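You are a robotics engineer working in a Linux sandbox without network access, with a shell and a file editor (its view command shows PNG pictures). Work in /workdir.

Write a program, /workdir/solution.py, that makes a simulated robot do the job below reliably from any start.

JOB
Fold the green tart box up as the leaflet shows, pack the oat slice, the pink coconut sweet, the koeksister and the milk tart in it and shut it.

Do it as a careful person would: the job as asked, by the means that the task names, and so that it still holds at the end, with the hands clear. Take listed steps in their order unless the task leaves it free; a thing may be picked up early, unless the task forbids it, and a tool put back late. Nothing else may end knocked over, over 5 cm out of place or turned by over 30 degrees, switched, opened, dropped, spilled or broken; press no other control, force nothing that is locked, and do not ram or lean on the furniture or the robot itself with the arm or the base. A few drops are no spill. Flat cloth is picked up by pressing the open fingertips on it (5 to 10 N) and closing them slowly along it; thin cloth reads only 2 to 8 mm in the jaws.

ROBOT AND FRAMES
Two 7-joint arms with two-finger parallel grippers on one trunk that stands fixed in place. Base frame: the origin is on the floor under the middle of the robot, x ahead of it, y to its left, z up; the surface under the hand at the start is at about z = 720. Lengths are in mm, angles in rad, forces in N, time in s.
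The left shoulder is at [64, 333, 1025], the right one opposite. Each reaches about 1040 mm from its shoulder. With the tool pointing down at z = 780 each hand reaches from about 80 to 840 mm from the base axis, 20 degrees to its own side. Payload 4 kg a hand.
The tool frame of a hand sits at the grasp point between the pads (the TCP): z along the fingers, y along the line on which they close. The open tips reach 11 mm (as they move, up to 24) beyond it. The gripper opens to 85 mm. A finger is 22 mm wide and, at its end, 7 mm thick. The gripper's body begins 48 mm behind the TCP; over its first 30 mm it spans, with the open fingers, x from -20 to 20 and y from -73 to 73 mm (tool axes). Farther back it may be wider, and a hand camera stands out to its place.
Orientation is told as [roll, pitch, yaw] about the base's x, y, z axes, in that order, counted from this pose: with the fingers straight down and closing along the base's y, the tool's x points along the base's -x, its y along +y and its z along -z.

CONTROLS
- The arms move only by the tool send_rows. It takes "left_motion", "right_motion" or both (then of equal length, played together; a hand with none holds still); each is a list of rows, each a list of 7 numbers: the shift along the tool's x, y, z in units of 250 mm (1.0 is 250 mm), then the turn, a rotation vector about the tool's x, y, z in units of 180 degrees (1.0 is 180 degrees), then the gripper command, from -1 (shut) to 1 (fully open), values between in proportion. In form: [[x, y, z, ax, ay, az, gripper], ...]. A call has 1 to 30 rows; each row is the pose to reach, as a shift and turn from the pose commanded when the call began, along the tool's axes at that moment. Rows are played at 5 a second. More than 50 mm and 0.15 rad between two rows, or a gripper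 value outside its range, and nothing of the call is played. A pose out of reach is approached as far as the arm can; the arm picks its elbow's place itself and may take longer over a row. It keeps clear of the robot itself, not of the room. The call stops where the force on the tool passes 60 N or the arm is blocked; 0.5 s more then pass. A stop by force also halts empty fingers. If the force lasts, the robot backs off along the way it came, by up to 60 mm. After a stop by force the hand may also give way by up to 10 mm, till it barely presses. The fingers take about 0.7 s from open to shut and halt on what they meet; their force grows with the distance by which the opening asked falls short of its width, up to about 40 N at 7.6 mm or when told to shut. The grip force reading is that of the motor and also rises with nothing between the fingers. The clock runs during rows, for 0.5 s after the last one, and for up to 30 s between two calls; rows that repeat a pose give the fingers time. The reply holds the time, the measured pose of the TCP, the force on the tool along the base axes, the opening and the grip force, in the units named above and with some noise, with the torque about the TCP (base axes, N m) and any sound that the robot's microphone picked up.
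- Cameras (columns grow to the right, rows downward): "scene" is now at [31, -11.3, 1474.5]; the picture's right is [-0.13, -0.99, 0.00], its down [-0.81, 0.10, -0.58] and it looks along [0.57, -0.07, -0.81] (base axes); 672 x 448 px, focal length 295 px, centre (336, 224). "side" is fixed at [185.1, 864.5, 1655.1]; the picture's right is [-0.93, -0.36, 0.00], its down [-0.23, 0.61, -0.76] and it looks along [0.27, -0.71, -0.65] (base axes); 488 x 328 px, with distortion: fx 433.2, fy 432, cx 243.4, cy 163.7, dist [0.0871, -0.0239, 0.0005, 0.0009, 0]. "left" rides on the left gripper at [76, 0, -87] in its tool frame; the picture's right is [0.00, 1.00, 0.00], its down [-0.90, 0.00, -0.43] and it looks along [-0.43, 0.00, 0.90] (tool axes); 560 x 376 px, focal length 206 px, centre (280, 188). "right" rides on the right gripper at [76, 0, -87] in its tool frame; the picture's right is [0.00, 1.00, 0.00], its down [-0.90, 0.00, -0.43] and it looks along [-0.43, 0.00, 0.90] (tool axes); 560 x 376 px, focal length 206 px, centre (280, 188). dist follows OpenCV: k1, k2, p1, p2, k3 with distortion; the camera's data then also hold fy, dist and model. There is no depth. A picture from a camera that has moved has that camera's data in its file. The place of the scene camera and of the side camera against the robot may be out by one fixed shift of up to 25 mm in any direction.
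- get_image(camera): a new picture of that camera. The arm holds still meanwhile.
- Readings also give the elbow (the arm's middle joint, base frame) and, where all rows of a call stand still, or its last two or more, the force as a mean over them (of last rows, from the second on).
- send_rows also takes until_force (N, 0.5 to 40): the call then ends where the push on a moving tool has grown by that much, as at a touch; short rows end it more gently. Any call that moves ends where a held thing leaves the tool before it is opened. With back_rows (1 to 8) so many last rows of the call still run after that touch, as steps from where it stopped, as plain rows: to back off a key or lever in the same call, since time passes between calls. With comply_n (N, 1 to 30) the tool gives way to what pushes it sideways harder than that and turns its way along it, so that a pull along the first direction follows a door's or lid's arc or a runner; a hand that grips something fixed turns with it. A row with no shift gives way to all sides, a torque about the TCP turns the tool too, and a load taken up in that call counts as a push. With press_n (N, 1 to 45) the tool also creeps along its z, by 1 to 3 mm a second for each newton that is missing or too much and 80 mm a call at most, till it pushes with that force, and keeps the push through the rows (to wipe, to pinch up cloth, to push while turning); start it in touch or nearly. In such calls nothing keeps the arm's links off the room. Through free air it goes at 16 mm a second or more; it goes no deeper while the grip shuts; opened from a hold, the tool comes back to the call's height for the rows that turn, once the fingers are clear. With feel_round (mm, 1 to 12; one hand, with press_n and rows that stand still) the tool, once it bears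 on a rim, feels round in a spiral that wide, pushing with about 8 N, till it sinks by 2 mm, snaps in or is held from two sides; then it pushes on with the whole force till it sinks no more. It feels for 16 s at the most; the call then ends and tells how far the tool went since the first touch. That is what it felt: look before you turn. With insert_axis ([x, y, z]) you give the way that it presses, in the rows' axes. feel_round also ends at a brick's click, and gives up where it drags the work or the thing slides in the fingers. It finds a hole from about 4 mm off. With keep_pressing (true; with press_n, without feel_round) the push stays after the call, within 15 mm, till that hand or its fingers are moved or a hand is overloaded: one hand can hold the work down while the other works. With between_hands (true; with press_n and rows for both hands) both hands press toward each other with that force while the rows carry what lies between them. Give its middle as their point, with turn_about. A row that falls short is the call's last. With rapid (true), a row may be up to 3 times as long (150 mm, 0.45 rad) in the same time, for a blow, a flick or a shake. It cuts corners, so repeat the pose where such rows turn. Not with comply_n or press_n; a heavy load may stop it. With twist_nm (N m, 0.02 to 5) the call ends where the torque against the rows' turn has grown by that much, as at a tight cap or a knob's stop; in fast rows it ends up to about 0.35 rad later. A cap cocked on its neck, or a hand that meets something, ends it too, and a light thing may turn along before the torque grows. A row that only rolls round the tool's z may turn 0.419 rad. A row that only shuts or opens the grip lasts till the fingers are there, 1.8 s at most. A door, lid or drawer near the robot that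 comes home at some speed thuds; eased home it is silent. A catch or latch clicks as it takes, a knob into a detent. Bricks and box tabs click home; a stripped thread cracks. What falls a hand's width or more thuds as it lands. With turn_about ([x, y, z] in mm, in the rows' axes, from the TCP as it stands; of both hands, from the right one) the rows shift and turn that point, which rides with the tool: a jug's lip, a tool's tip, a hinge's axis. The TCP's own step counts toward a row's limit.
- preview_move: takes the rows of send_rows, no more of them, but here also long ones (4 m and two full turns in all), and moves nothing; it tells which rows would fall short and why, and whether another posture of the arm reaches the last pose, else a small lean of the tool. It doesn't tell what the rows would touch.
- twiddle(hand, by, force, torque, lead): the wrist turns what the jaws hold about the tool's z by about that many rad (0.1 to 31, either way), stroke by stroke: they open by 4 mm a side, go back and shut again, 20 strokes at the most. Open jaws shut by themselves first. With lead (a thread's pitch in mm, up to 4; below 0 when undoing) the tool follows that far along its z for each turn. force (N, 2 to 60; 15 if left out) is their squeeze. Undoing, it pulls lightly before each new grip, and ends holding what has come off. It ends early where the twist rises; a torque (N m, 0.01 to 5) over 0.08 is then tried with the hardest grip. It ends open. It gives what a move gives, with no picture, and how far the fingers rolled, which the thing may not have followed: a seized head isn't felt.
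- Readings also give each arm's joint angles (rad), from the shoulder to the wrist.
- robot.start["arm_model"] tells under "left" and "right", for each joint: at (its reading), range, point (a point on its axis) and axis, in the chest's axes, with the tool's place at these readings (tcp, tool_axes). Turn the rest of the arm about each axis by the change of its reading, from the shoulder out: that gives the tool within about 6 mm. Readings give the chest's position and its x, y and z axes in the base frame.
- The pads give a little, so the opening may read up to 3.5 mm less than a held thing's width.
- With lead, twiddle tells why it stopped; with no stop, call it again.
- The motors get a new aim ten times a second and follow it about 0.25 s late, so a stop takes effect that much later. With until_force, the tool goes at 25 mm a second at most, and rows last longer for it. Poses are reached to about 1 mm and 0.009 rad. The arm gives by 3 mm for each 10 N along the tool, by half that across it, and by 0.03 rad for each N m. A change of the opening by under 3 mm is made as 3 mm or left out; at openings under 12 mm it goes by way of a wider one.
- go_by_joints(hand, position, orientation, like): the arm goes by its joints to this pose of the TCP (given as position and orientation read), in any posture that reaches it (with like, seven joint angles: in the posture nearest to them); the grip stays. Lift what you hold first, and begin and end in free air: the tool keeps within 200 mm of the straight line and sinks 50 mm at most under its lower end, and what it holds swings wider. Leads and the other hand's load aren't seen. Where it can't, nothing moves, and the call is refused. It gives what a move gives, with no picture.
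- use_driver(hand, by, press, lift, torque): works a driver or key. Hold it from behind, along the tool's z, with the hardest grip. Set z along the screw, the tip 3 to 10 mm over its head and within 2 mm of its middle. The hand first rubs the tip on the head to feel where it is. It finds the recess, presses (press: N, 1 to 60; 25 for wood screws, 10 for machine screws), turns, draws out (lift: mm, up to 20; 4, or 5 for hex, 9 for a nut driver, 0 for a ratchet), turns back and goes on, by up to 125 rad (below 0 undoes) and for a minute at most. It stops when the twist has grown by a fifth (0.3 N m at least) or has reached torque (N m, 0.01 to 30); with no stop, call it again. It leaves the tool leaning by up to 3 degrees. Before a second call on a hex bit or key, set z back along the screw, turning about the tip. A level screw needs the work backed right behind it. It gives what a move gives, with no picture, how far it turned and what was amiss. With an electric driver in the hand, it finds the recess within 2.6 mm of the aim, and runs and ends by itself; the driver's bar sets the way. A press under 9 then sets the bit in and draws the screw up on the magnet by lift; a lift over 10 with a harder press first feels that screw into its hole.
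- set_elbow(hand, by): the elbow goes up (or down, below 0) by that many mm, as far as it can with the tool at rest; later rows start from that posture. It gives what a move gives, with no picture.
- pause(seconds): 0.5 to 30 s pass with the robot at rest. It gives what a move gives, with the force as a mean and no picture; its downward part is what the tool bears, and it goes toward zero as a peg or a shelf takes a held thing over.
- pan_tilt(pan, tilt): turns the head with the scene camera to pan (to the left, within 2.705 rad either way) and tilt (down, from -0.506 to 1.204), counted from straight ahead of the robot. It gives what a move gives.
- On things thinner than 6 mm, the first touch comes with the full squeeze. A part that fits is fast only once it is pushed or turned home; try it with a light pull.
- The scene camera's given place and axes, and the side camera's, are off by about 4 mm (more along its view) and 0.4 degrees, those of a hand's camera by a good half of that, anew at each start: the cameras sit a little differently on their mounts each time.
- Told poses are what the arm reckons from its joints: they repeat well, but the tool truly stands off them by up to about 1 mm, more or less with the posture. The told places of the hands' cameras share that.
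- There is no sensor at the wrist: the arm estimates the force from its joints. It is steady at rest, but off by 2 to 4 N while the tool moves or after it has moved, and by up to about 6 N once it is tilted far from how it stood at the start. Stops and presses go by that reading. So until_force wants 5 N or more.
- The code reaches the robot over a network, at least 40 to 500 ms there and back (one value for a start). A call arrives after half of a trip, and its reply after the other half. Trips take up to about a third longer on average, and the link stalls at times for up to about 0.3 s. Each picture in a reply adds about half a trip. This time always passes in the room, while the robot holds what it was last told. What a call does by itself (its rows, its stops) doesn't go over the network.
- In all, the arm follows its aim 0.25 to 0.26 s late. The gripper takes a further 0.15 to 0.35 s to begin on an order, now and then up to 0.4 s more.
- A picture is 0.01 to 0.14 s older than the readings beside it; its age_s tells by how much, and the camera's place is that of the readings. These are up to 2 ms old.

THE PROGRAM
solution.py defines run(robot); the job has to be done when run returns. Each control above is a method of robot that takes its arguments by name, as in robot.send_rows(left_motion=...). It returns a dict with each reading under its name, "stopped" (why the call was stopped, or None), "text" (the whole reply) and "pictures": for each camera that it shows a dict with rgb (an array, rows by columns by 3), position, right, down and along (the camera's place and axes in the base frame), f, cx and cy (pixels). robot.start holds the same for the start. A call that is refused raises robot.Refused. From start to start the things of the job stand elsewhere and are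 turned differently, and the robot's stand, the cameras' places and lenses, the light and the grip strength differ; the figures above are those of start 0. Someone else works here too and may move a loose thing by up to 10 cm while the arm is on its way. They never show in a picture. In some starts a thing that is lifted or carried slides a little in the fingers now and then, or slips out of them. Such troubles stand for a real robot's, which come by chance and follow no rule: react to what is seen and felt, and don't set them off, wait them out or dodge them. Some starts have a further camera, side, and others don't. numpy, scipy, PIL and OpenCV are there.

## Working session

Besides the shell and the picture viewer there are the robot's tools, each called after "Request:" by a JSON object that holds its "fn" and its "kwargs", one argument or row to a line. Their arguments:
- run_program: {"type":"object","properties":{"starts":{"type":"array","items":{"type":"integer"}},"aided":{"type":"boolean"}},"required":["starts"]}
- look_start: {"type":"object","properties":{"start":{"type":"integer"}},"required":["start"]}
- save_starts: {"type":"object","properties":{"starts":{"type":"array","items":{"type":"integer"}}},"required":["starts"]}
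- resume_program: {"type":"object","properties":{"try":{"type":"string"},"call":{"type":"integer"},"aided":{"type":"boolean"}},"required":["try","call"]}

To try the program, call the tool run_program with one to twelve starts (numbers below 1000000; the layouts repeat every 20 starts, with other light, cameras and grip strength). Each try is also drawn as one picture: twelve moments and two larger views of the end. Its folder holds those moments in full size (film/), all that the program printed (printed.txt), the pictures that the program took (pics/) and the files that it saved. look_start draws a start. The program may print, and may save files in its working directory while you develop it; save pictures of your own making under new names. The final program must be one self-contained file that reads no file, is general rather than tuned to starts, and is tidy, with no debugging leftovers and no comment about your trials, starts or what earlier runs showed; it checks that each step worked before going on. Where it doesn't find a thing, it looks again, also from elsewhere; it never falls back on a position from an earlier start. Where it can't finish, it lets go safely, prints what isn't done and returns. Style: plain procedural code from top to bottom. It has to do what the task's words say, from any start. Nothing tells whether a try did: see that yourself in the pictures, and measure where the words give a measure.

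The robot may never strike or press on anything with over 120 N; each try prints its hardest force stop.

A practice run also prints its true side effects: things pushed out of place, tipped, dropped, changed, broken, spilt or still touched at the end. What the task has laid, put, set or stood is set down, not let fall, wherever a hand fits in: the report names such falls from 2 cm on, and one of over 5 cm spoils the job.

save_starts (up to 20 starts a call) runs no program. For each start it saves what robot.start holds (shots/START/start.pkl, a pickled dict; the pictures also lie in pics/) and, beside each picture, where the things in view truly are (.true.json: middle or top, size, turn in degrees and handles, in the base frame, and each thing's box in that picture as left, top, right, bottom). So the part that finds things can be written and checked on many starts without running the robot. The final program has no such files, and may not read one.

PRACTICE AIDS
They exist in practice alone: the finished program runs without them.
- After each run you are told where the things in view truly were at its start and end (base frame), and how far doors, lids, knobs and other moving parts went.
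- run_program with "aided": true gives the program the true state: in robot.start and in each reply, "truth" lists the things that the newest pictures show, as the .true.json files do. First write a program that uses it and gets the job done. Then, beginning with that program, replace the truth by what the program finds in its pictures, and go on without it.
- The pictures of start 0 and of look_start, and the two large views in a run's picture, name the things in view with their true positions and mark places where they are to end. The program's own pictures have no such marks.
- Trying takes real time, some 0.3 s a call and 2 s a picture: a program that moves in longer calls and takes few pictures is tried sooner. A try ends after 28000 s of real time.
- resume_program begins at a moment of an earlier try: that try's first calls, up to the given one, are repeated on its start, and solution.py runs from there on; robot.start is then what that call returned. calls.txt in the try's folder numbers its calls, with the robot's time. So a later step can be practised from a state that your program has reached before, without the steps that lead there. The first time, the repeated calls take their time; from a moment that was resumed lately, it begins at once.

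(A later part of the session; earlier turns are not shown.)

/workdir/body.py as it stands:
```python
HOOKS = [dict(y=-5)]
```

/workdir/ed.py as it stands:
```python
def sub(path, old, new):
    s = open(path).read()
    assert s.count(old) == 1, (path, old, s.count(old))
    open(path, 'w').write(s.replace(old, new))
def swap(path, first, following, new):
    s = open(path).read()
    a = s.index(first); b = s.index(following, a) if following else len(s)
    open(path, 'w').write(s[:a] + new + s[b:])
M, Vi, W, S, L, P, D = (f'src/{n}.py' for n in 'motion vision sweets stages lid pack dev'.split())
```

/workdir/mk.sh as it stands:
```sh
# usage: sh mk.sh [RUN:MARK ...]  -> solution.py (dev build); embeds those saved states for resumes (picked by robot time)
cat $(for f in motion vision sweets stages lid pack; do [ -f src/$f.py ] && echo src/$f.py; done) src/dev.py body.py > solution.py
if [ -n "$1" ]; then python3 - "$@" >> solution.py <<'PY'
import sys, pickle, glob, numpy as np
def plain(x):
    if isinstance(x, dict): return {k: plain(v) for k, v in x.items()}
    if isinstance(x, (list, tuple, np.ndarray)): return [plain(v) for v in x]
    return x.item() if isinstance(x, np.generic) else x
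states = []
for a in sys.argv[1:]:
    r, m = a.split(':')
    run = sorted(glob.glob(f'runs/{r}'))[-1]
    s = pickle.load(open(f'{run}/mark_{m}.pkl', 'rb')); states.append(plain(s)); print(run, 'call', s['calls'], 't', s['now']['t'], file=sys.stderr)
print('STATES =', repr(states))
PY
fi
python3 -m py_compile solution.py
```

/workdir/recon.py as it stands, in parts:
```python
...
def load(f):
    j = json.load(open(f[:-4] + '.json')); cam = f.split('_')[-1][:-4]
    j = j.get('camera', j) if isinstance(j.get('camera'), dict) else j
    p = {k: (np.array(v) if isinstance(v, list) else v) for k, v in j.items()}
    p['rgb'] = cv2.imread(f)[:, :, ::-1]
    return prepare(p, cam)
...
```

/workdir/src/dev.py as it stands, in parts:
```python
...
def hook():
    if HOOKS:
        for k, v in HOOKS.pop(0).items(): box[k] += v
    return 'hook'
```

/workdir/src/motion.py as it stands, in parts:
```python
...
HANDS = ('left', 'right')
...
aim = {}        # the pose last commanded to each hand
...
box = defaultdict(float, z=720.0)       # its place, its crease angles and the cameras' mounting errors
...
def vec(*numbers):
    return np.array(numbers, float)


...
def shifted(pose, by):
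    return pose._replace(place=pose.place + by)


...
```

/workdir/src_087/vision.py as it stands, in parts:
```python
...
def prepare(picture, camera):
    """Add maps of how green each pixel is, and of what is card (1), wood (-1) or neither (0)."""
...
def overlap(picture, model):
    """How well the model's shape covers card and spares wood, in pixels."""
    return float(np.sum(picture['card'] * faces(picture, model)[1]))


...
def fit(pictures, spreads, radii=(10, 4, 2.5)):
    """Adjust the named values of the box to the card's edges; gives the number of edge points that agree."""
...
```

Request:
{"fn": "resume_program", "kwargs": {
  "try": "087_start106",
  "call": 382,
  "aided": true
}}

```text
start 106: the program ran to its end; ended at 1066 s after 32 calls; force stops 0; side effects: none; picture: runs/091_start106/film.png
truly, at the start (base frame, mm): green tart box middle [600.0, -29.0, 721.0], turned 0.0 degrees; oat slice middle [556.0, -327.0, 739.0], turned -96.0 degrees; green tart box inside top [600.0, -27.0, 723.0], turned 0.0 degrees; pink coconut sweet middle [490.0, -326.0, 740.0], turned -84.0 degrees; koeksister middle [620.0, -328.0, 740.0], turned -87.0 degrees; milk tart middle [690.0, -330.0, 740.0], turned -91.0 degrees; cake board middle [592.0, -328.0, 725.0], turned -91.0 degrees; green tart box inner wall middle [600.0, -208.0, 721.0], turned to 0.0 degrees (shut 90.0, open 0.0); green tart box wall top middle [600.0, -180.0, 721.0], turned to -0.0 degrees (shut 90.0, open 0.0); green tart box left side middle [483.0, -29.0, 721.0], turned to 0.0 degrees (shut 90.0, open 0.0); green tart box left front ear middle [483.0, -151.0, 721.0], turned to -0.0 degrees (shut 90.0, open 0.0); green tart box left back ear middle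 [483.0, 93.0, 721.0], turned to 0.0 degrees (shut 90.0, open 0.0); green tart box front wall middle [600.0, -151.0, 721.0], turned to -0.0 degrees (shut 90.0, open 0.0); green tart box left lid wing middle [493.0, 214.0, 721.0], turned to 0.0 degrees (shut 90.0, open 0.0); green tart box back wall middle [600.0, 93.0, 721.0], turned to -0.0 degrees (shut 90.0, open 0.0); green tart box right front ear middle [717.0, -151.0, 721.0], turned to -0.0 degrees (shut 90.0, open 0.0)
truly, at the end (base frame, mm): green tart box middle [598.0, -41.0, 721.0], turned 0.0 degrees; koeksister middle [561.0, -68.0, 733.0], turned -91.0 degrees; milk tart middle [621.0, -78.0, 733.0], turned -91.0 degrees; green tart box wall top middle [597.0, -134.0, 773.0], turned to 90.0 degrees (shut 90.0, open 0.0); green tart box front wall middle [597.0, -138.0, 747.0], turned to 89.4 degrees (shut 90.0, open 0.0); green tart box inner wall middle [597.0, -130.0, 747.0], turned to 89.2 degrees (shut 90.0, open 0.0); green tart box lid flap middle [597.0, -126.0, 749.0], turned to 86.6 degrees (shut 90.0, open 0.0); cake board middle [592.0, -328.0, 725.0], turned -91.0 degrees; green tart box lid middle [598.0, -34.0, 771.0], turned to 93.1 degrees (shut 90.0, open 0.0); green tart box left lid wing middle [511.0, -37.0, 751.0], turned to 89.5 degrees (shut 90.0, open 0.0); green tart box right side middle [689.0, -41.0, 747.0], turned to 89.6 degrees (shut 90.0, open 0.0); green tart box left side middle [507.0, -40.0, 747.0], turned to 91.1 degrees (shut 90.0, open 0.0); green tart box back wall middle [598.0, 57.0, 747.0], turned to 87.5 degrees (shut 90.0, open 0.0); green tart box left back ear middle [536.0, 53.0, 746.0], turned to 89.5 degrees (shut 90.0, open 0.0); tart box leaflet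 middle [901.0, 4.0, 853.0], turned -94.0 degrees
truly, parts that move: green tart box inner wall turns from 90 (shut) to 0 (open) degrees: 0 at the start, 0 to 89.2 on the way, 89.2 at the end; green tart box wall top turns from 90 (shut) to 0 (open) degrees: -0 at the start, -0 to 90 on the way, 90 at the end; green tart box left side turns from 90 (shut) to 0 (open) degrees: 0 at the start, 0 to 91.1 on the way, 91.1 at the end; green tart box left front ear turns from 90 (shut) to 0 (open) degrees: -0 at the start, -0 to -0 on the way, -0 at the end; green tart box left back ear turns from 90 (shut) to 0 (open) degrees: 0 at the start, 0 to 90.1 on the way, 89.5 at the end; green tart box front wall turns from 90 (shut) to 0 (open) degrees: -0 at the start, -0 to 89.5 on the way, 89.4 at the end; green tart box left lid wing turns from 90 (shut) to 0 (open) degrees: 0 at the start, 0 to 89.6 on the way, 89.5 at the end; green tart box back wall turns from 90 (shut) to 0 (open) degrees: -0 at the start, -0 to 90.5 on the way, 87.5 at the end
The box is folded, packed and shut.
```

```bash
cd /workdir; cut -c1-160 $(ls -d runs/09* | tail -1)/log.txt | head -40
```

```text
#389 seen n284 599.1,-30.8,-0.4 (598,-30,0) bw 43(nan) l 13(16)
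#389 hook l=16 lf=66 llw=90 ls=91 rlw=90 rs=90 B598,-30,0
#393 behind | l -0,174,53 F1,2,-0 | r -1,-105,30 F-2,-2,0 bw=42 l=16 lf=66 llw=90 rlw=90 B598,-30,0
#395 upright | l 0,96,87 F2,4,-1 | r -0,-105,30 F-2,-2,0 bw=86 l=22 lf=66 llw=90 rlw=90 B598,-33,0
#396 35 | l 0,75,86 F1,6,-1 | r -0,-106,30 F-2,-4,0 bw=90 l=39 llw=90 ls=91 rlw=90 B599,-34,0
#397 58 | l -0,58,76 F1,6,1 | r -0,-106,30 F-2,-4,0 bw=90 l=63 lf=66 llw=90 rlw=90 B599,-33,0
== lowered #397 t1005
#398 backed | l -0,78,55 F2,4,-1 w51.4 | r -0,-105,30 F-2,-2,0 bw=90 l=72 lf=66 llw=90 rlw=90 B598,-33,0
#400 tucked | l -0,78,55 F2,4,-1 w61.0 | r -0,-84,89 F0,-3,3 bw=86 l=76 lf=98 llw=90 rlw=90 B598,-30,0
  ! #401 stopped in row 4 (left hand): the held thing left the tool
#402 entered | l 3,76,48 F2,9,4 w52.5 | r 1,-92,57 F-1,-5,4 bw=90 l=82 lf=107 llw=90 rlw=90 B599,-34,0
#403 caught | l 1,72,47 F4,4,2 w50.0 | r 0,-65,105 F1,-1,2 bw=90 l=83 lf=94 llw=90 rlw=90 B598,-40,0
#405 down | l 0,71,46 F3,3,-1 w49.6 | r 1,-68,55 F0,0,3 bw=89 l=91 lf=89 llw=90 rlw=90 B598,-41,0
#414 seen n413 598.5,-41.0,-0.5 (598,-41,0) bw 88(88) l 89(93) lf 40(87)
== s12 #414 t1064
The box is folded, packed and shut.
```

```bash
cd /workdir; cat recon.py; grep -h " behind " runs/085*/log.txt runs/088*/log.txt runs/068*/log.txt | cut -c1-80; grep -h " tucked " runs/085*/log.txt runs/088*/log.txt | cut -c1-80
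```

```text
"""Rebuild the box estimate of an unlogged run offline: python3 recon.py RUN PICNUM(scene) CALL STEP"""
import sys, json, glob, pickle, numpy as np, cv2
exec(open('final.py').read())
run_, n, call, step = sys.argv[1], int(sys.argv[2]), int(sys.argv[3]), int(sys.argv[4])
def load(f):
    j = json.load(open(f[:-4] + '.json')); cam = f.split('_')[-1][:-4]
    j = j.get('camera', j) if isinstance(j.get('camera'), dict) else j
    p = {k: (np.array(v) if isinstance(v, list) else v) for k, v in j.items()}
    p['rgb'] = cv2.imread(f)[:, :, ::-1]
    return prepare(p, cam)
files = [f for f in sorted(glob.glob(f'runs/{run_}/pics/*.png')) if not f.split('/')[-1].startswith('000')]
first = files[:7]; print([f.split('/')[-1] for f in first])
scene, pictures = load(first[0]), [load(f) for f in first[1:]]
share, x, y, yaw = match_blank(scene); box.update(x=x, y=y, yaw=yaw)
place = dict(x=30, y=30, yaw=5)
fit(pictures, place, (30, 16, 8))
mounts = {name: spread for hand in HANDS for name, spread in zip(mount_names(hand), [0.6] * 3 + [0.05] * 3)}
print(fit(pictures, place | mounts, (8, 4, 2.5)))
fit([scene], dict(zip(mount_names('scene'), [12] * 3 + [0.15] * 3)), (14, 6, 2.5))
home.update({name: box[name] for name in place}); print(home)
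box.update({'near side': 91, 'far side': 91, 'front': 90, 'ridge': 90, 'inner': 90, 'back': 40, 'lid': 14, 'near wing': 91, 'far wing': 91, 'flap': 65})
box.update({f'{s} {e} ear': 85 for s in ('near', 'far') for e in ('front', 'back')})
def look(robot, camera):
    k = n + ('scene', 'left', 'right').index(camera)
    return load(f'runs/{run_}/pics/{k:03d}_{camera}.png')
for _ in range(2):
    inspect(None, {'back': range(0, 70, 8), 'lid': range(0, 61, 6)})
    print({k: round(float(box[k]), 1) for k in ('x', 'y', 'yaw', 'back', 'lid')})
t = float([l.split()[1] for l in open(f'runs/{run_}/calls.txt') if l.split()[0] == str(call)][0])
aims = {h: tuple(at(PARKS[h][0], tool(PARKS[h][1]), 85)) for h in HANDS}
pickle.dump(dict(step=step, calls=call, aim=aims, box=dict(box), home=dict(home), heard=['click'], now=dict(t=t)), open(f'runs/{run_}/mark_s{step}.pkl', 'wb'))
#419 behind | l -1,174,52 F3,-3,-1 | r -1,-108,30 F-0,-1,1 bw=41 l=14 llw=92 rlw
#384 behind | l 0,174,52 F3,-1,3 | r -0,-109,30 F0,-1,0 bw=41 l=13 llw=92 rlw=92
#385 behind | l -1,174,52 F2,-2,-2 | r 0,-108,30 F3,-0,2 bw=41 l=14 llw=92 rlw=9
#385 behind | l -0,175,52 F-1,0,1 | r 0,-108,30 F-2,-3,0 bw=41 l=14 llw=91 rlw=9
#386 behind | l -0,173,52 F1,2,-0 | r 0,-108,30 F0,-3,-1 bw=41 l=14 llw=91 rlw=9
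#386 behind | l -1,174,52 F-0,0,1 | r -0,-108,30 F1,-2,2 bw=41 l=13 llw=92 rlw=9
#386 behind | l 0,174,52 F-0,-0,0 | r -1,-108,29 F-1,-0,-1 bw=41 l=14 llw=91 rlw
#386 behind | l -0,173,52 F-0,3,1 | r -0,-109,29 F-1,1,1 bw=41 l=14 llw=90 rlw=9
#385 behind | l -1,175,51 F-1,1,-1 | r -0,-108,29 F-1,-1,-2 bw=41 l=14 llw=92 rl
#386 behind | l -1,174,52 F2,2,-1 | r 0,-109,30 F-2,1,0 bw=41 l=14 llw=89 rlw=90
#386 behind | l 0,172,53 F-1,0,0 | r 0,-108,31 F0,-1,-3 bw=41 l=13 llw=92 rlw=93
#357 behind | l -1,176,50 F1,3,-2 | r -0,-108,29 F0,1,1 bw=41 l=14 llw=92 rlw=92
#357 behind | l 1,174,52 F-1,3,-0 | r 1,-108,30 F-2,-0,1 bw=40 l=14 llw=91 rlw=9
#357 behind | l -1,173,53 F-3,-0,-2 | r -0,-108,30 F1,1,-0 bw=41 l=14 llw=91 rlw
#358 behind | l -0,175,50 F5,-0,1 | r -1,-108,29 F1,-3,2 bw=40 l=13 llw=92 rlw=9
#365 behind | l -0,171,52 F-1,0,1 | r -0,-107,30 F2,-0,1 bw=41 l=13 llw=92 rlw=9
#358 behind | l 1,173,54 F1,2,-0 | r 1,-108,29 F-1,-1,0 bw=41 l=14 llw=92 rlw=92
#357 behind | l -0,173,53 F2,1,2 | r -0,-107,30 F0,-1,-2 bw=41 l=13 llw=92 rlw=9
#358 behind | l 1,174,51 F1,-1,-2 | r 0,-108,29 F-0,-1,-1 bw=41 l=14 llw=91 rlw=
#359 behind | l -0,174,52 F-1,1,-3 | r 0,-108,29 F-2,1,1 bw=41 l=14 llw=91 rlw=9
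#427 tucked | l 0,77,53 F0,4,1 w51.5 | r 0,-89,83 F1,-6,2 bw=86 l=78 lf=103 B599
#392 tucked | l 0,77,54 F-1,2,3 w52.2 | r -0,-89,82 F-1,-3,-0 bw=86 l=78 lf=104 
#393 tucked | l 0,78,53 F2,2,0 w52.4 | r 1,-90,82 F-1,-4,3 bw=86 l=79 lf=100 B60
#393 tucked | l 0,78,53 F-2,4,1 w51.6 | r 0,-89,82 F-4,-7,1 bw=86 l=78 lf=103 B5
#394 tucked | l 0,77,53 F0,5,1 w52.8 | r 1,-90,82 F-0,-7,2 bw=86 l=79 lf=103 B60
#394 tucked | l -0,77,53 F-1,4,4 w53.5 | r 0,-89,82 F0,-5,3 bw=86 l=78 lf=103 B6
#394 tucked | l 1,77,53 F-1,2,1 w52.4 | r 0,-89,82 F0,-4,1 bw=86 l=78 lf=103 B59
#394 tucked | l 0,76,53 F-0,4,2 w52.8 | r 0,-89,82 F-0,-5,1 bw=86 l=78 lf=104 B5
#393 tucked | l -1,76,53 F1,3,0 w52.7 | r 1,-89,82 F1,-5,0 bw=86 l=79 lf=103 B60
#394 tucked | l -0,77,54 F1,5,1 w52.9 | r 1,-90,82 F-0,-5,2 bw=86 l=78 lf=103 B5
#394 tucked | l 0,77,54 F-2,4,3 w51.3 | r 1,-90,82 F-0,-6,1 bw=86 l=78 lf=102 B5
```

```bash
cd /workdir; python3 - <<'PY'
import pickle,glob,numpy as np
np.set_printoptions(suppress=True,precision=1,linewidth=200)
for r in sorted(glob.glob('runs/085*')+glob.glob('runs/088*')):
    out=[]
    for m in ('s1','s3','s5','s6','s7','s9','s11'):
        try: s=pickle.load(open(f'{r}/mark_{m}.pkl','rb'))
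        except Exception: continue
        out.append(m+' '+' '.join(h[0]+','.join(f'{x:.1f}' for x in np.array(s['now'][h+'_position'])-s['aim'][h][0]) for h in ('left','right')))
    print(r[5:],' | '.join(out[-3:]))
PY
python3 - <<'PY'
import json,glob,numpy as np
np.set_printoptions(suppress=True,precision=1,linewidth=200)
for n in range(100,110):
    fs=sorted(glob.glob(f'/workdir/runs/087_start{n}/pics/*_left.json'))
    print(n,' '.join(f.split('/')[-1][:3]+':'+','.join(f'{x:.1f}' for x in (lambda j:j.get('camera',j) if isinstance(j.get('camera'),dict) else j)(json.load(open(f)))['position']) for f in fs[-8:]))
PY
```

```text
085_start41 s7 l0.6,0.2,0.1 r0.3,-0.1,0.3 | s9 l0.3,0.3,0.1 r-0.3,0.4,0.2 | s11 l0.2,-0.1,0.1 r-0.6,0.3,0.7
085_start42 s7 l-0.1,0.2,0.1 r0.6,0.0,0.3 | s9 l0.2,0.0,0.2 r0.5,-0.3,0.1 | s11 l0.0,0.4,0.1 r-0.1,-0.8,0.5
085_start43 s7 l-0.7,0.1,-0.1 r0.2,0.1,-0.1 | s9 l-0.4,0.3,-0.1 r0.6,-0.2,0.8 | s11 l-0.7,0.2,-0.4 r0.3,0.7,0.2
085_start44 s7 l-0.3,0.5,0.7 r0.6,-0.1,-0.3 | s9 l0.1,0.2,0.2 r0.5,-0.6,0.4 | s11 l0.1,0.6,0.2 r0.1,-0.4,0.5
085_start45 s7 l0.5,-0.5,-1.2 r-0.2,-0.7,-0.4 | s9 l0.6,-0.7,-0.6 r1.2,-0.7,0.6 | s11 l-0.0,-0.5,-1.0 r-0.0,-0.0,1.1
085_start46 s7 l-0.9,0.8,0.6 r-0.3,-0.1,0.2 | s9 l0.2,0.6,0.7 r-0.5,0.0,0.3 | s11 l-0.2,-0.5,-0.1 r0.4,-0.2,0.6
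085_start47 s7 l0.5,0.6,-0.3 r0.5,0.3,-0.3 | s9 l0.6,0.3,-0.3 r-0.3,0.2,1.0 | s11 l0.3,0.4,-0.4 r-0.1,0.9,0.2
085_start55 s7 l0.5,-0.4,-1.3 r0.1,-1.1,0.8 | s9 l0.3,-0.2,-1.7 r0.1,-0.3,0.3 | s11 l0.2,-0.3,-0.2 r-0.3,0.1,-0.1
088_start103 s7 l-0.8,-0.3,-0.5 r0.1,0.2,0.1 | s9 l-0.8,-0.1,-0.5 r-0.7,-0.3,1.2 | s11 l-0.8,-0.1,-0.4 r-0.3,-0.0,0.4
088_start106 s7 l-0.4,0.4,-0.2 r-0.4,0.5,0.1 | s9 l-0.6,0.4,0.3 r0.4,0.5,0.0 | s11 l-0.1,0.5,0.2 r0.2,0.4,-0.6
088_start109 s7 l-0.3,0.4,0.0 r0.5,0.9,-0.2 | s9 l0.1,0.5,-0.3 r0.3,0.2,0.5 | s11 l0.1,0.3,-0.2 r0.4,0.2,0.2
100 288:596.9,319.1,1118.3 304:596.9,319.8,1118.8 311:595.2,317.2,1118.6 339:595.2,317.2,1118.7 367:595.1,317.6,1118.7 395:595.1,317.5,1118.7 424:595.2,316.5,1117.9 450:595.6,316.5,1117.9
101 287:599.2,317.7,1117.7 303:598.6,317.3,1117.5 310:600.2,317.3,1118.2 338:600.2,317.0,1118.1 366:600.3,316.9,1118.0 394:600.3,316.9,1118.0 422:600.3,317.0,1118.0 448:600.0,316.9,1118.0
102 289:599.4,318.4,1116.5 305:598.6,318.1,1117.2 312:598.0,317.0,1117.4 340:598.3,316.6,1117.3 377:598.1,316.7,1117.2 405:598.1,317.0,1117.1 433:598.1,317.0,1117.1 459:598.4,316.7,1116.6
103 303:603.8,317.6,1119.0 310:604.6,316.9,1118.0 395:604.6,316.8,1118.5 423:604.7,316.6,1118.5 450:604.5,316.8,1118.0 477:604.6,316.7,1118.0 504:604.6,316.8,1118.0 530:604.4,317.1,1118.0
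104 288:593.6,319.1,1118.1 304:594.2,320.5,1118.0 311:594.1,318.0,1117.3 339:593.9,317.9,1117.6 367:594.0,317.7,1117.6 404:593.9,317.9,1117.6 432:593.9,318.0,1117.6 458:593.3,317.7,1118.1
105 288:594.9,318.8,1116.4 304:594.7,319.1,1117.1 311:593.7,316.8,1116.7 348:593.7,316.8,1116.7 376:593.9,316.7,1116.7 404:593.8,316.7,1116.7 432:594.0,316.8,1116.7 458:593.8,316.8,1118.3
106 313:602.5,315.9,1117.1 341:602.7,316.0,1116.9 369:602.8,315.9,1116.8 397:602.8,315.9,1116.8 425:602.8,315.9,1116.8 451:602.8,315.5,1118.2 470:601.3,311.2,1118.2 495:601.8,311.6,1118.1
107 288:591.9,319.7,1117.5 304:593.0,319.9,1117.8 311:593.0,319.9,1117.8 339:593.0,319.4,1117.9 367:593.0,319.4,1117.9 395:593.0,319.5,1117.9 423:593.0,319.7,1117.7 449:593.3,319.1,1117.9
108 287:596.8,319.5,1118.4 302:597.6,321.1,1118.8 309:597.6,316.6,1118.8 337:597.6,316.7,1118.7 365:597.7,316.7,1118.7 393:597.6,316.9,1118.7 422:597.5,316.0,1118.6 448:597.8,316.2,1118.2
109 377:595.1,317.5,1116.1 405:595.3,317.9,1116.3 433:595.3,317.9,1116.3 460:594.9,317.2,1118.0 479:591.9,315.1,1118.0 504:592.3,315.6,1117.9 523:592.4,312.6,1118.3 548:591.7,312.6,1118.1
```

```bash
cd /workdir; python3 - <<'PY'
import pickle,glob,numpy as np
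from scipy.spatial.transform import Rotation as R
np.set_printoptions(suppress=True,precision=1,linewidth=200)
D=np.diag([-1.,1,-1])
for r in ['runs/085_start45','runs/085_start55','runs/085_start46','runs/088_start103']:
    print(r)
    for m in 's1 s2 s3 s4 s5 over s6 back s7 s8 s9 s10 s11 lowered s12'.split():
        try: s=pickle.load(open(f'{r}/mark_{m}.pkl','rb'))
        except Exception: continue
        o=[]
        for h in ('left','right'):
            A=R.from_euler('xyz',s['now'][h+'_orientation']).as_matrix()@D
            o.append(h[0]+' '+','.join(f'{x:.1f}' for x in np.array(s['now'][h+'_position'])-s['aim'][h][0])+' rot '+','.join(f'{x*1000:.0f}' for x in R.from_matrix(A@np.array(s['aim'][h][1]).T).as_rotvec()))
        if m in 's1 s3 s5 s6 s7 s9 s11 s12'.split(): print('  ',m,s['calls'],' | '.join(o))
    print('   stops',[l.split()[1] for l in open(r+'/log.txt') if l.startswith('  ! ') and ('stopped' in l or 'OOR' in l)])
PY
```

```text
runs/085_start45
   s1 23 l 0.0,0.2,-0.3 rot -3,2,-0 | r 0.2,-0.4,-0.4 rot -2,-0,0
   s3 71 l 0.1,0.5,-0.4 rot -5,-2,0 | r -0.6,0.5,0.3 rot -4,-2,1
   s5 123 l -0.0,-0.1,-0.6 rot -3,2,-2 | r 0.1,0.5,-0.1 rot 2,-3,1
   s6 190 l 0.4,-1.4,-1.1 rot 0,0,-3 | r -0.1,-1.2,0.4 rot 2,-0,-4
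   s7 267 l 0.5,-0.5,-1.2 rot 2,-2,-2 | r -0.2,-0.7,-0.4 rot 5,-5,-4
   s9 321 l 0.6,-0.7,-0.6 rot 2,-2,0 | r 1.2,-0.7,0.6 rot -2,-4,-3
   s11 375 l -0.0,-0.5,-1.0 rot 2,-2,-1 | r -0.0,-0.0,1.1 rot 1,-5,-0
   s12 407 l -0.1,-0.9,-0.6 rot 2,-2,0 | r 0.1,-0.7,-0.8 rot 7,-6,-1
   stops ['#174']
runs/085_start55
   s1 23 l -0.3,-0.2,-0.4 rot -0,-2,-0 | r 0.2,-0.3,0.1 rot 2,-2,-2
   s3 71 l 0.3,0.2,-0.6 rot -2,-2,-2 | r 0.3,-0.2,0.1 rot 0,0,2
   s5 123 l -0.8,-0.6,-0.7 rot -4,2,-2 | r 0.6,-0.8,-0.3 rot 0,1,1
   s6 190 l 0.9,-1.0,-1.1 rot -2,2,3 | r 0.9,-0.4,-0.6 rot 2,-0,-0
   s7 266 l 0.5,-0.4,-1.3 rot -2,-4,-1 | r 0.1,-1.1,0.8 rot -2,6,0
   s9 320 l 0.3,-0.2,-1.7 rot -2,-4,-0 | r 0.1,-0.3,0.3 rot 0,5,4
   s11 375 l 0.2,-0.3,-0.2 rot -2,-4,-1 | r -0.3,0.1,-0.1 rot -0,-2,2
   s12 408 l -0.1,-0.1,-0.7 rot -5,0,-1 | r -0.3,0.6,0.0 rot 4,3,4
   stops ['#174', '#366', '#395']
runs/085_start46
   s1 23 l 0.0,0.1,0.4 rot 2,-2,-3 | r 0.2,0.1,0.0 rot 2,-2,3
   s3 71 l 0.3,-0.2,-0.5 rot -4,-2,-6 | r 0.0,0.2,0.6 rot -1,-4,3
   s5 123 l 0.2,-0.2,-0.6 rot -2,-2,-3 | r 0.6,0.1,-0.4 rot 3,2,3
   s6 189 l -0.1,-0.7,-0.4 rot 0,2,0 | r 0.0,0.0,0.6 rot -2,2,1
   s7 266 l -0.9,0.8,0.6 rot 4,-3,-4 | r -0.3,-0.1,0.2 rot 0,0,3
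   s9 320 l 0.2,0.6,0.7 rot 3,-3,2 | r -0.5,0.0,0.3 rot -2,-0,-1
   s11 375 l -0.2,-0.5,-0.1 rot 3,-3,3 | r 0.4,-0.2,0.6 rot 0,-2,-0
   s12 408 l -0.0,-0.8,-0.4 rot -2,-2,-0 | r -0.1,1.1,0.2 rot 2,0,-0
   stops ['#366', '#395']
runs/088_start103
   s1 23 l 0.0,-0.4,0.1 rot 0,2,-0 | r 0.1,0.1,-0.2 rot 4,-2,-2
   s3 71 l 0.1,-0.2,0.0 rot 2,5,-0 | r 0.3,0.1,0.1 rot 2,-4,1
   s5 123 l -0.5,-0.6,0.8 rot -0,-0,2 | r 1.1,-0.4,-0.1 rot 4,-0,-1
   s6 189 l -0.6,-0.6,-0.1 rot 0,5,1 | r -0.2,-0.4,0.5 rot 2,-3,0
   s7 266 l -0.8,-0.3,-0.5 rot 2,-2,0 | r 0.1,0.2,0.1 rot -2,0,-0
   s9 320 l -0.8,-0.1,-0.5 rot 2,-0,1 | r -0.7,-0.3,1.2 rot 2,-4,2
   s11 374 l -0.8,-0.1,-0.4 rot 2,-0,0 | r -0.3,-0.0,0.4 rot 2,-2,3
   s12 406 l -1.0,-0.3,-0.7 rot -4,-3,-5 | r -0.2,0.3,0.2 rot -0,-2,2
   stops ['#371']
```

```bash
cd /workdir; python3 - <<'PY'
from ed import *
sub(D,"        for k, v in HOOKS.pop(0).items(): box[k] += v\n","""        for k, v in HOOKS.pop(0).items():
            if k in HANDS: aim[k] = shifted(aim[k], -vec(*v))
            else: box[k] += v
""")
PY
echo "HOOKS = [dict(left=(0,3,5))]" > body.py; sh mk.sh 087_start106:s11 087_start109:s11
```

```text
runs/087_start106 call 382 t 972.2
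runs/087_start109 call 391 t 1022.6
```

Request:
{"fn": "resume_program", "kwargs": {
  "try": "087_start106",
  "call": 382,
  "aided": true
}}

```text
start 106: the program ran to its end; ended at 1185 s after 84 calls; force stops 0; side effects: none; picture: runs/092_start106/film.png
truly, at the start (base frame, mm): green tart box middle [600.0, -29.0, 721.0], turned 0.0 degrees; oat slice middle [556.0, -327.0, 739.0], turned -96.0 degrees; green tart box inside top [600.0, -27.0, 723.0], turned 0.0 degrees; pink coconut sweet middle [490.0, -326.0, 740.0], turned -84.0 degrees; koeksister middle [620.0, -328.0, 740.0], turned -87.0 degrees; milk tart middle [690.0, -330.0, 740.0], turned -91.0 degrees; cake board middle [592.0, -328.0, 725.0], turned -91.0 degrees; green tart box inner wall middle [600.0, -208.0, 721.0], turned to 0.0 degrees (shut 90.0, open 0.0); green tart box wall top middle [600.0, -180.0, 721.0], turned to -0.0 degrees (shut 90.0, open 0.0); green tart box left side middle [483.0, -29.0, 721.0], turned to 0.0 degrees (shut 90.0, open 0.0); green tart box left front ear middle [483.0, -151.0, 721.0], turned to -0.0 degrees (shut 90.0, open 0.0); green tart box left back ear middle [483.0, 93.0, 721.0], turned to 0.0 degrees (shut 90.0, open 0.0); green tart box front wall middle [600.0, -151.0, 721.0], turned to -0.0 degrees (shut 90.0, open 0.0); green tart box left lid wing middle [493.0, 214.0, 721.0], turned to 0.0 degrees (shut 90.0, open 0.0); green tart box back wall middle [600.0, 93.0, 721.0], turned to -0.0 degrees (shut 90.0, open 0.0); green tart box right front ear middle [717.0, -151.0, 721.0], turned to -0.0 degrees (shut 90.0, open 0.0)
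truly, at the end (base frame, mm): green tart box middle [598.0, -22.0, 721.0], turned 0.0 degrees; koeksister middle [562.0, -50.0, 733.0], turned -91.0 degrees; milk tart middle [621.0, -60.0, 733.0], turned -92.0 degrees; green tart box wall top middle [598.0, -116.0, 773.0], turned to 89.9 degrees (shut 90.0, open 0.0); green tart box front wall middle [598.0, -119.0, 747.0], turned to 89.4 degrees (shut 90.0, open 0.0); green tart box lid flap middle [598.0, -107.0, 752.0], turned to 87.4 degrees (shut 90.0, open 0.0); green tart box inner wall middle [598.0, -112.0, 747.0], turned to 89.3 degrees (shut 90.0, open 0.0); cake board middle [592.0, -328.0, 725.0], turned -91.0 degrees; green tart box lid middle [598.0, -15.0, 773.0], turned to 92.2 degrees (shut 90.0, open 0.0); green tart box left lid wing middle [511.0, -18.0, 753.0], turned to 89.6 degrees (shut 90.0, open 0.0); green tart box right side middle [690.0, -23.0, 747.0], turned to 89.6 degrees (shut 90.0, open 0.0); green tart box left side middle [507.0, -21.0, 747.0], turned to 91.1 degrees (shut 90.0, open 0.0); green tart box back wall middle [599.0, 76.0, 747.0], turned to 87.5 degrees (shut 90.0, open 0.0); green tart box left back ear middle [536.0, 72.0, 746.0], turned to 89.5 degrees (shut 90.0, open 0.0); tart box leaflet middle [901.0, 4.0, 853.0], turned -94.0 degrees
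truly, parts that move: green tart box inner wall turns from 90 (shut) to 0 (open) degrees: 0 at the start, 0 to 89.3 on the way, 89.3 at the end; green tart box wall top turns from 90 (shut) to 0 (open) degrees: -0 at the start, -0 to 90 on the way, 89.9 at the end; green tart box left side turns from 90 (shut) to 0 (open) degrees: 0 at the start, 0 to 91.1 on the way, 91.1 at the end; green tart box left front ear turns from 90 (shut) to 0 (open) degrees: -0 at the start, -0 to -0 on the way, -0 at the end; green tart box left back ear turns from 90 (shut) to 0 (open) degrees: 0 at the start, 0 to 90 on the way, 89.5 at the end; green tart box front wall turns from 90 (shut) to 0 (open) degrees: -0 at the start, -0 to 89.5 on the way, 89.4 at the end; green tart box left lid wing turns from 90 (shut) to 0 (open) degrees: 0 at the start, 0 to 89.6 on the way, 89.6 at the end; green tart box back wall turns from 90 (shut) to 0 (open) degrees: -0 at the start, -0 to 90.5 on the way, 87.5 at the end
Setback: the wings do not go in between the sides.
Setback: the wings do not go in between the sides.
The box is folded, packed and shut.
```

```bash
cd /workdir; cut -c1-160 $(ls -d runs/09* | tail -1)/log.txt | head -40; echo "HOOKS = [dict(left=(0,0,-4.5))]" > body.py; sh mk.sh 087_start106:s11 087_start109:s11
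```

```text
#389 seen n285 599.1,-30.8,-0.4 (598,-30,0) bw 43(nan) l 13(16)
#389 hook l=16 lf=66 llw=90 ls=91 rlw=90 rs=90 B598,-30,0
#393 behind | l -0,177,59 F2,2,-0 | r -1,-105,30 F-2,-2,1 bw=41 l=16 lf=66 llw=90 rlw=90 B598,-28,0
#394 upright | l -0,100,92 F2,2,-1 | r -1,-105,30 F-2,-3,1 bw=83 l=22 lf=66 llw=90 rlw=90 B598,-28,0
#395 35 | l -0,78,91 F2,6,1 | r -1,-106,30 F-2,-4,1 bw=90 l=33 lf=66 llw=90 rlw=90 B598,-29,0
#396 58 | l -1,61,81 F2,6,2 | r -1,-106,30 F-2,-5,1 bw=90 l=56 lf=66 llw=90 rlw=90 B598,-29,0
Setback: the wings do not go in between the sides.
#397 at trouble | l -1,160,71 F2,0,0 | r -1,-105,30 F-2,-2,1 bw=44 l=24 lf=66 llw=90 rlw=90 B598,-28,0
#416 seen n305 599.3,-26.7,-0.4 (598,-25,0) bw 41(nan) l 27(24)
#416 hook l=24 lf=66 llw=90 ls=91 rlw=90 rs=90 B598,-25,0
#420 behind | l 0,174,65 F2,2,-1 | r -1,-105,30 F-2,-1,1 bw=44 l=24 lf=66 llw=90 rlw=90 B598,-24,0
#421 upright | l -1,90,89 F2,3,-1 | r -1,-106,30 F-2,-2,1 bw=83 l=34 lf=66 llw=90 rlw=90 B598,-24,0
#422 35 | l -1,77,91 F1,4,-1 | r -1,-106,30 F-2,-2,1 bw=89 l=37 lf=66 llw=90 rlw=90 B598,-24,0
#423 58 | l -1,61,81 F2,6,2 | r -1,-106,30 F-2,-2,1 bw=90 l=56 lf=66 llw=90 rlw=90 B598,-24,0
Setback: the wings do not go in between the sides.
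#424 at trouble | l -0,160,72 F1,0,-0 | r -1,-105,30 F-2,-2,1 bw=45 l=26 lf=66 llw=90 rlw=90 B598,-24,0
#443 seen n301 599.3,-23.1,-0.5 (598,-21,0) bw 41(nan) l 30(26)
#443 hook l=26 lf=66 llw=90 ls=91 rlw=90 rs=90 B598,-21,0
#447 behind | l -0,171,66 F1,3,-1 | r -0,-105,30 F-1,-1,1 bw=44 l=26 lf=66 llw=90 rlw=90 B598,-20,0
#448 upright | l -1,88,89 F2,4,-0 | r -0,-106,30 F-1,-1,1 bw=84 l=36 lf=66 llw=90 rlw=90 B598,-21,0
#449 35 | l -1,77,91 F2,4,-0 | r -0,-105,30 F-1,-2,0 bw=88 l=38 lf=66 llw=90 rlw=90 B598,-21,0
#450 58 | l -1,60,80 F2,6,0 | r -0,-106,30 F-1,-2,1 bw=90 l=57 lf=66 llw=90 rlw=90 B598,-21,0
== lowered #450 t1126
#451 backed | l -0,81,60 F2,3,1 w50.7 | r -0,-105,30 F-1,-2,1 bw=90 l=65 lf=66 llw=90 rlw=90 B598,-21,0
#453 tucked | l -0,81,62 F0,5,3 w51.1 | r -0,-83,88 F1,-2,0 bw=90 l=62 lf=106 llw=90 rlw=90 B598,-21,0
#454 entered | l -0,77,54 F1,6,8 w51.4 | r -0,-87,57 F-0,-2,2 bw=90 l=73 lf=108 llw=90 rlw=90 B598,-21,0
#455 caught | l -0,77,51 F3,5,5 w51.1 | r -1,-64,105 F-0,-0,2 bw=90 l=76 lf=96 llw=90 rlw=90 B598,-21,0
#457 down | l -1,77,49 F2,3,1 w50.7 | r -0,-66,56 F-0,1,2 bw=89 l=91 lf=89 llw=90 rlw=90 B598,-22,0
#466 seen n438 598.7,-23.2,-0.5 (598,-22,0) bw 87(88) l 90(92) lf 88(87)
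== s12 #466 t1183
The box is folded, packed and shut.runs/087_start106 call 382 t 972.2
runs/087_start109 call 391 t 1022.6
```

Request:
{"fn": "resume_program", "kwargs": {
  "try": "087_start106",
  "call": 382,
  "aided": true
}}

```text
start 106: the program ran to its end; ended at 1182 s after 93 calls; force stops 1, the hardest at 67 N; side effects: none; picture: runs/093_start106/film.png
truly, at the start (base frame, mm): green tart box middle [600.0, -29.0, 721.0], turned 0.0 degrees; oat slice middle [556.0, -327.0, 739.0], turned -96.0 degrees; green tart box inside top [600.0, -27.0, 723.0], turned 0.0 degrees; pink coconut sweet middle [490.0, -326.0, 740.0], turned -84.0 degrees; koeksister middle [620.0, -328.0, 740.0], turned -87.0 degrees; milk tart middle [690.0, -330.0, 740.0], turned -91.0 degrees; cake board middle [592.0, -328.0, 725.0], turned -91.0 degrees; green tart box inner wall middle [600.0, -208.0, 721.0], turned to 0.0 degrees (shut 90.0, open 0.0); green tart box wall top middle [600.0, -180.0, 721.0], turned to -0.0 degrees (shut 90.0, open 0.0); green tart box left side middle [483.0, -29.0, 721.0], turned to 0.0 degrees (shut 90.0, open 0.0); green tart box left front ear middle [483.0, -151.0, 721.0], turned to -0.0 degrees (shut 90.0, open 0.0); green tart box left back ear middle [483.0, 93.0, 721.0], turned to 0.0 degrees (shut 90.0, open 0.0); green tart box front wall middle [600.0, -151.0, 721.0], turned to -0.0 degrees (shut 90.0, open 0.0); green tart box left lid wing middle [493.0, 214.0, 721.0], turned to 0.0 degrees (shut 90.0, open 0.0); green tart box back wall middle [600.0, 93.0, 721.0], turned to -0.0 degrees (shut 90.0, open 0.0); green tart box right front ear middle [717.0, -151.0, 721.0], turned to -0.0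 degrees (shut 90.0, open 0.0)
truly, at the end (base frame, mm): green tart box middle [603.0, -42.0, 721.0], turned -2.0 degrees; oat slice middle [636.0, -13.0, 732.0], turned -90.0 degrees; green tart box inside top [603.0, -41.0, 723.0], turned -2.0 degrees; pink coconut sweet middle [571.0, -1.0, 733.0], turned -88.0 degrees; koeksister middle [567.0, -74.0, 733.0], turned -92.0 degrees; milk tart middle [625.0, -91.0, 733.0], turned -93.0 degrees; green tart box wall top middle [601.0, -136.0, 773.0], turned to 89.1 degrees (shut 90.0, open 0.0); green tart box front wall middle [600.0, -139.0, 747.0], turned to 89.4 degrees (shut 90.0, open 0.0); green tart box inner wall middle [601.0, -132.0, 748.0], turned to 90.1 degrees (shut 90.0, open 0.0); cake board middle [592.0, -328.0, 725.0], turned -91.0 degrees; green tart box lid flap middle [605.0, 29.0, 950.0], turned to 45.1 degrees (shut 90.0, open 0.0); green tart box lid middle [606.0, 67.0, 850.0], turned to 52.6 degrees (shut 90.0, open 0.0); green tart box right side middle [695.0, -45.0, 747.0], turned to 89.2 degrees (shut 90.0, open 0.0); green tart box left side middle [512.0, -40.0, 747.0], turned to 89.9 degrees (shut 90.0, open 0.0); green tart box left lid wing middle [518.0, 49.0, 849.0], turned to 87.9 degrees (shut 90.0, open 0.0); green tart box back wall middle [606.0, 71.0, 741.0], turned to 50.0 degrees (shut 90.0, open 0.0)
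truly, parts that move: green tart box inner wall turns from 90 (shut) to 0 (open) degrees: 0 at the start, 0 to 90.1 on the way, 90.1 at the end; green tart box wall top turns from 90 (shut) to 0 (open) degrees: -0 at the start, -0 to 90 on the way, 89.1 at the end; green tart box left side turns from 90 (shut) to 0 (open) degrees: 0 at the start, 0 to 91.1 on the way, 89.9 at the end; green tart box left front ear turns from 90 (shut) to 0 (open) degrees: -0 at the start, -0 to -0 on the way, -0 at the end; green tart box left back ear turns from 90 (shut) to 0 (open) degrees: 0 at the start, 0 to 94.5 on the way, 87.8 at the end; green tart box front wall turns from 90 (shut) to 0 (open) degrees: -0 at the start, -0 to 90.5 on the way, 89.4 at the end; green tart box left lid wing turns from 90 (shut) to 0 (open) degrees: 0 at the start, 0 to 89.6 on the way, 87.9 at the end; green tart box back wall turns from 90 (shut) to 0 (open) degrees: -0 at the start, -0 to 90.5 on the way, 50 at the end
Setback: the lid does not stay shut.
Setback: stopped in row 15 (left hand): the force on the tool passed its limit at 67 N (the readings are from after the stop); the commanded pose is n
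#455 SUM shifted {'x': np.float64(605.9113319508929)} l=55 lf=45 llw=86 ls=90 rs=89 B603,-41,-1
#455 SUM shifted {'y': np.float64(-39.8381906601536)} l=55 lf=45 llw=86 ls=90 rs=89 B603,-41,-1
Setback: the wings do not go in between the sides.
Not done: shut the lid.
```

```bash
cd /workdir; cut -c1-160 $(ls -d runs/09* | tail -1)/log.txt | head -40
```

```text
#389 seen n284 599.1,-30.8,-0.4 (598,-30,0) bw 43(nan) l 13(16)
#389 hook l=16 lf=66 llw=90 ls=91 rlw=90 rs=90 B598,-30,0
#393 behind | l 1,174,50 F1,1,-1 | r -0,-105,30 F-2,-2,0 bw=41 l=16 lf=66 llw=90 rlw=90 B598,-28,0
#395 upright | l -0,96,82 F1,4,-0 | r -0,-105,30 F-2,-2,-0 bw=88 l=21 llw=90 ls=91 rlw=90 B598,-28,0
#396 35 | l 0,75,82 F3,8,1 | r -0,-106,30 F-2,-4,-0 bw=90 l=41 llw=90 ls=91 rlw=90 B598,-30,0
#397 58 | l -0,57,72 F2,4,1 | r -0,-106,30 F-2,-4,-0 bw=90 l=67 lf=66 llw=90 rlw=90 B598,-29,0
== lowered #397 t1007
#398 backed | l -0,78,52 F2,2,1 w50.7 | r -1,-105,30 F-2,-2,0 bw=90 l=77 lf=65 llw=90 rlw=90 B598,-28,0
#400 tucked | l -0,79,51 F1,5,0 w51.1 | r 1,-88,89 F-1,-6,2 bw=86 l=82 lf=65 llw=90 rlw=90 B598,-29,0
#401 entered | l 1,78,44 F1,9,5 w52.2 | r 1,-91,61 F-2,-7,9 bw=87 l=90 lf=31 llw=89 rlw=89 B598,-28,0
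#402 caught | l 0,74,43 F2,5,2 w51.4 | r -0,-63,106 F-0,0,2 bw=90 l=86 lf=39 llw=89 rlw=89 B597,-31,0
#404 down | l 0,74,42 F3,5,1 w51.1 | r -0,-65,59 F-1,0,8 bw=90 l=88 lf=14 llw=89 rlw=89 B598,-32,0
#413 seen n349 598.0,-31.9,-0.4 (597,-32,0) bw 87(87) l 85(84) lf 29(32)
Setback: the lid does not stay shut.
#413 at trouble bw=87 l=84 lf=32 llw=89 ls=91 rs=90 B597,-32,0
#432 seen n317 597.9,-31.8,-0.4 (597,-32,0) bw 93(87) l 75(84)
#432 hook bw=87 l=84 lf=32 llw=89 ls=91 rs=90 B597,-32,0
  ! #436 stopped in row 15 (left hand): the force on the tool passed its limit at 67 N (the readings are from after the stop)
Setback: stopped in row 15 (left hand): the force on the tool passed its limit at 67 N (the readings are from after the stop); the commanded pose is now the mea
#436 at trouble | l 5,-40,213 F2,1,-4 w25.9 | r 3,-120,29 F-1,-0,0 bw=55 l=58 lf=48 llw=86 ls=90 rs=89 B603,-41,-1
#455 SUM shifted {'x': np.float64(605.9113319508929)} l=55 lf=45 llw=86 ls=90 rs=89 B603,-41,-1
#455 SUM shifted {'y': np.float64(-39.8381906601536)} l=55 lf=45 llw=86 ls=90 rs=89 B603,-41,-1
#455 seen n251 604.1,-42.3,-1.6 (603,-41,-1) bw 54(nan) l 54(55)
#455 hook l=55 lf=45 llw=86 ls=90 rs=89 B603,-41,-1
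#459 behind | l 2,138,88 F1,2,-0 | r -0,-108,29 F-2,-1,0 bw=53 l=55 lf=45 llw=86 rs=89 B603,-41,-1
#460 upright | l 4,72,83 F4,3,3 | r -1,-110,29 F-2,-3,-0 bw=81 l=57 lf=45 llw=87 rs=89 B604,-45,-2
#461 35 | l 3,75,93 F2,5,1 | r -0,-109,29 F-2,-3,-1 bw=75 l=57 lf=45 llw=88 rs=89 B603,-43,-2
#462 58 | l 3,58,82 F1,4,0 | r -1,-108,29 F-2,-2,-1 bw=84 l=65 lf=45 llw=88 rs=89 B603,-42,-2
Setback: the wings do not go in between the sides.
#463 at trouble | l 2,156,73 F3,1,-0 | r -1,-108,29 F-2,-1,-0 bw=84 l=65 lf=45 ls=90 rs=89 B603,-42,-2
== s12 #475 t1182
Not done: shut the lid.
```

```bash
cd /workdir
cat > joint.py <<'PY'
import sys, glob, pickle, re, time, itertools, numpy as np
exec(open('src/motion.py').read()); exec(open('src/vision.py').read()); exec(open('src/stages.py').read())
def st(*a): pass
def joint(pictures, creases):
    cover = lambda ch: sum(overlap(p, box | ch) for p in pictures)
    box.update(max((dict(zip(creases, a)) for a in itertools.product(*creases.values())), key=cover))
    return fit(pictures, dict(x=4, y=4, yaw=1.5) | dict.fromkeys(creases, 10))
for r in sys.argv[1:]:
    lines = [l for l in open(r + '/log.txt') if ' seen ' in l and ' bw ' in l]
    out = []
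    for l in lines[-2:] if '085' in r or '088' in r else lines:
        n = int(l.split()[0][1:])
        try: raw = [pickle.load(open(f'{r}/p{n-2+k:03d}_{c}.pkl', 'rb')) for k, c in enumerate(('scene', 'left', 'right'))]
        except Exception as e: continue
        pics = [prepare(p, c) for p, c in zip(raw, ('scene', 'left', 'right'))]
        box.clear(); box.update(raw[0]['box'])
        t0 = time.time(); a = joint(pics, {'back': range(32, 95, 7), 'lid': range(8, 98, 7), 'flap': (25, 65, 88)})
        old = re.findall(r'(?:bw|l|lf) (\S+)', l)
        out.append(f"{box['back']:.0f}/{box['lid']:.0f}/{box['flap']:.0f} n{a} [{' '.join(old)}]")
    print(r[5:], ' | '.join(out), f'{time.time()-t0:.1f}s')
PY
python3 joint.py runs/085_start4[2-7] runs/085_start55 runs/088* runs/089* runs/092* runs/093*
```

```text
085_start42 42/12/68 n304 [41(nan) 13(13)] | 87/92/56 n383 [86(nan) 93(92) 88(88)] 1.4s
085_start43 41/14/65 n312 [40(nan) 15(14)] | 90/88/49 n420 [87(nan) 90(92) 94(87)] 1.4s
085_start44 40/16/62 n317 [40(nan) 15(14)] | 87/92/58 n412 [86(nan) 92(92) 88(88)] 1.4s
085_start45 40/16/63 n325 [40(nan) 16(14)] | 86/92/31 n380 [86(nan) 92(92) 31(87)] 1.4s
085_start46 42/12/71 n305 [41(nan) 12(13)] | 89/88/40 n419 [89(nan) 88(92) 40(88)] 1.4s
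085_start47 40/16/62 n335 [40(nan) 16(14)] | 87/90/94 n481 [87(nan) 90(92) 94(87)] 1.4s
085_start55 41/15/63 n295 [41(nan) 15(14)] | 86/91/31 n376 [86(nan) 91(92) 27(87)] 1.5s
088_start103 38/18/63 n317 [38(nan) 18(14)] | 87/91/52 n439 [87(nan) 92(92) 88(88)] 1.5s
088_start106 40/16/60 n317 [40(nan) 16(14)] | 88/89/36 n436 [88(nan) 89(92) 36(87)] 1.5s
088_start109 43/11/68 n301 [43(nan) 11(13)] | 88/88/50 n424 [87(nan) 89(92) 94(88)] 1.5s
089_start106 21/41/60 n296 [45(nan) 11(16)] | 48/57/30 n266 [48(nan) 57(53) 28(36)] | 48/57/32 n255 [51(nan) 53(53)] | 88/82/28 n282 [87(nan) 82(82) 27(29)] | 87/82/28 n281 [54(nan) 113(82)] 1.5s
092_start106 20/43/97 n283 [43(nan) 13(16)] | 42/27/70 n302 [41(nan) 27(24)] | 42/28/71 n296 [41(nan) 30(26)] | 87/90/88 n438 [87(88) 90(92) 88(87)] 1.4s
093_start106 19/43/97 n282 [43(nan) 13(16)] | 87/85/29 n350 [87(87) 85(84) 29(32)] | 87/85/30 n358 [93(87) 75(84)] | 52/57/41 n249 [54(nan) 54(55)] 1.4s
```

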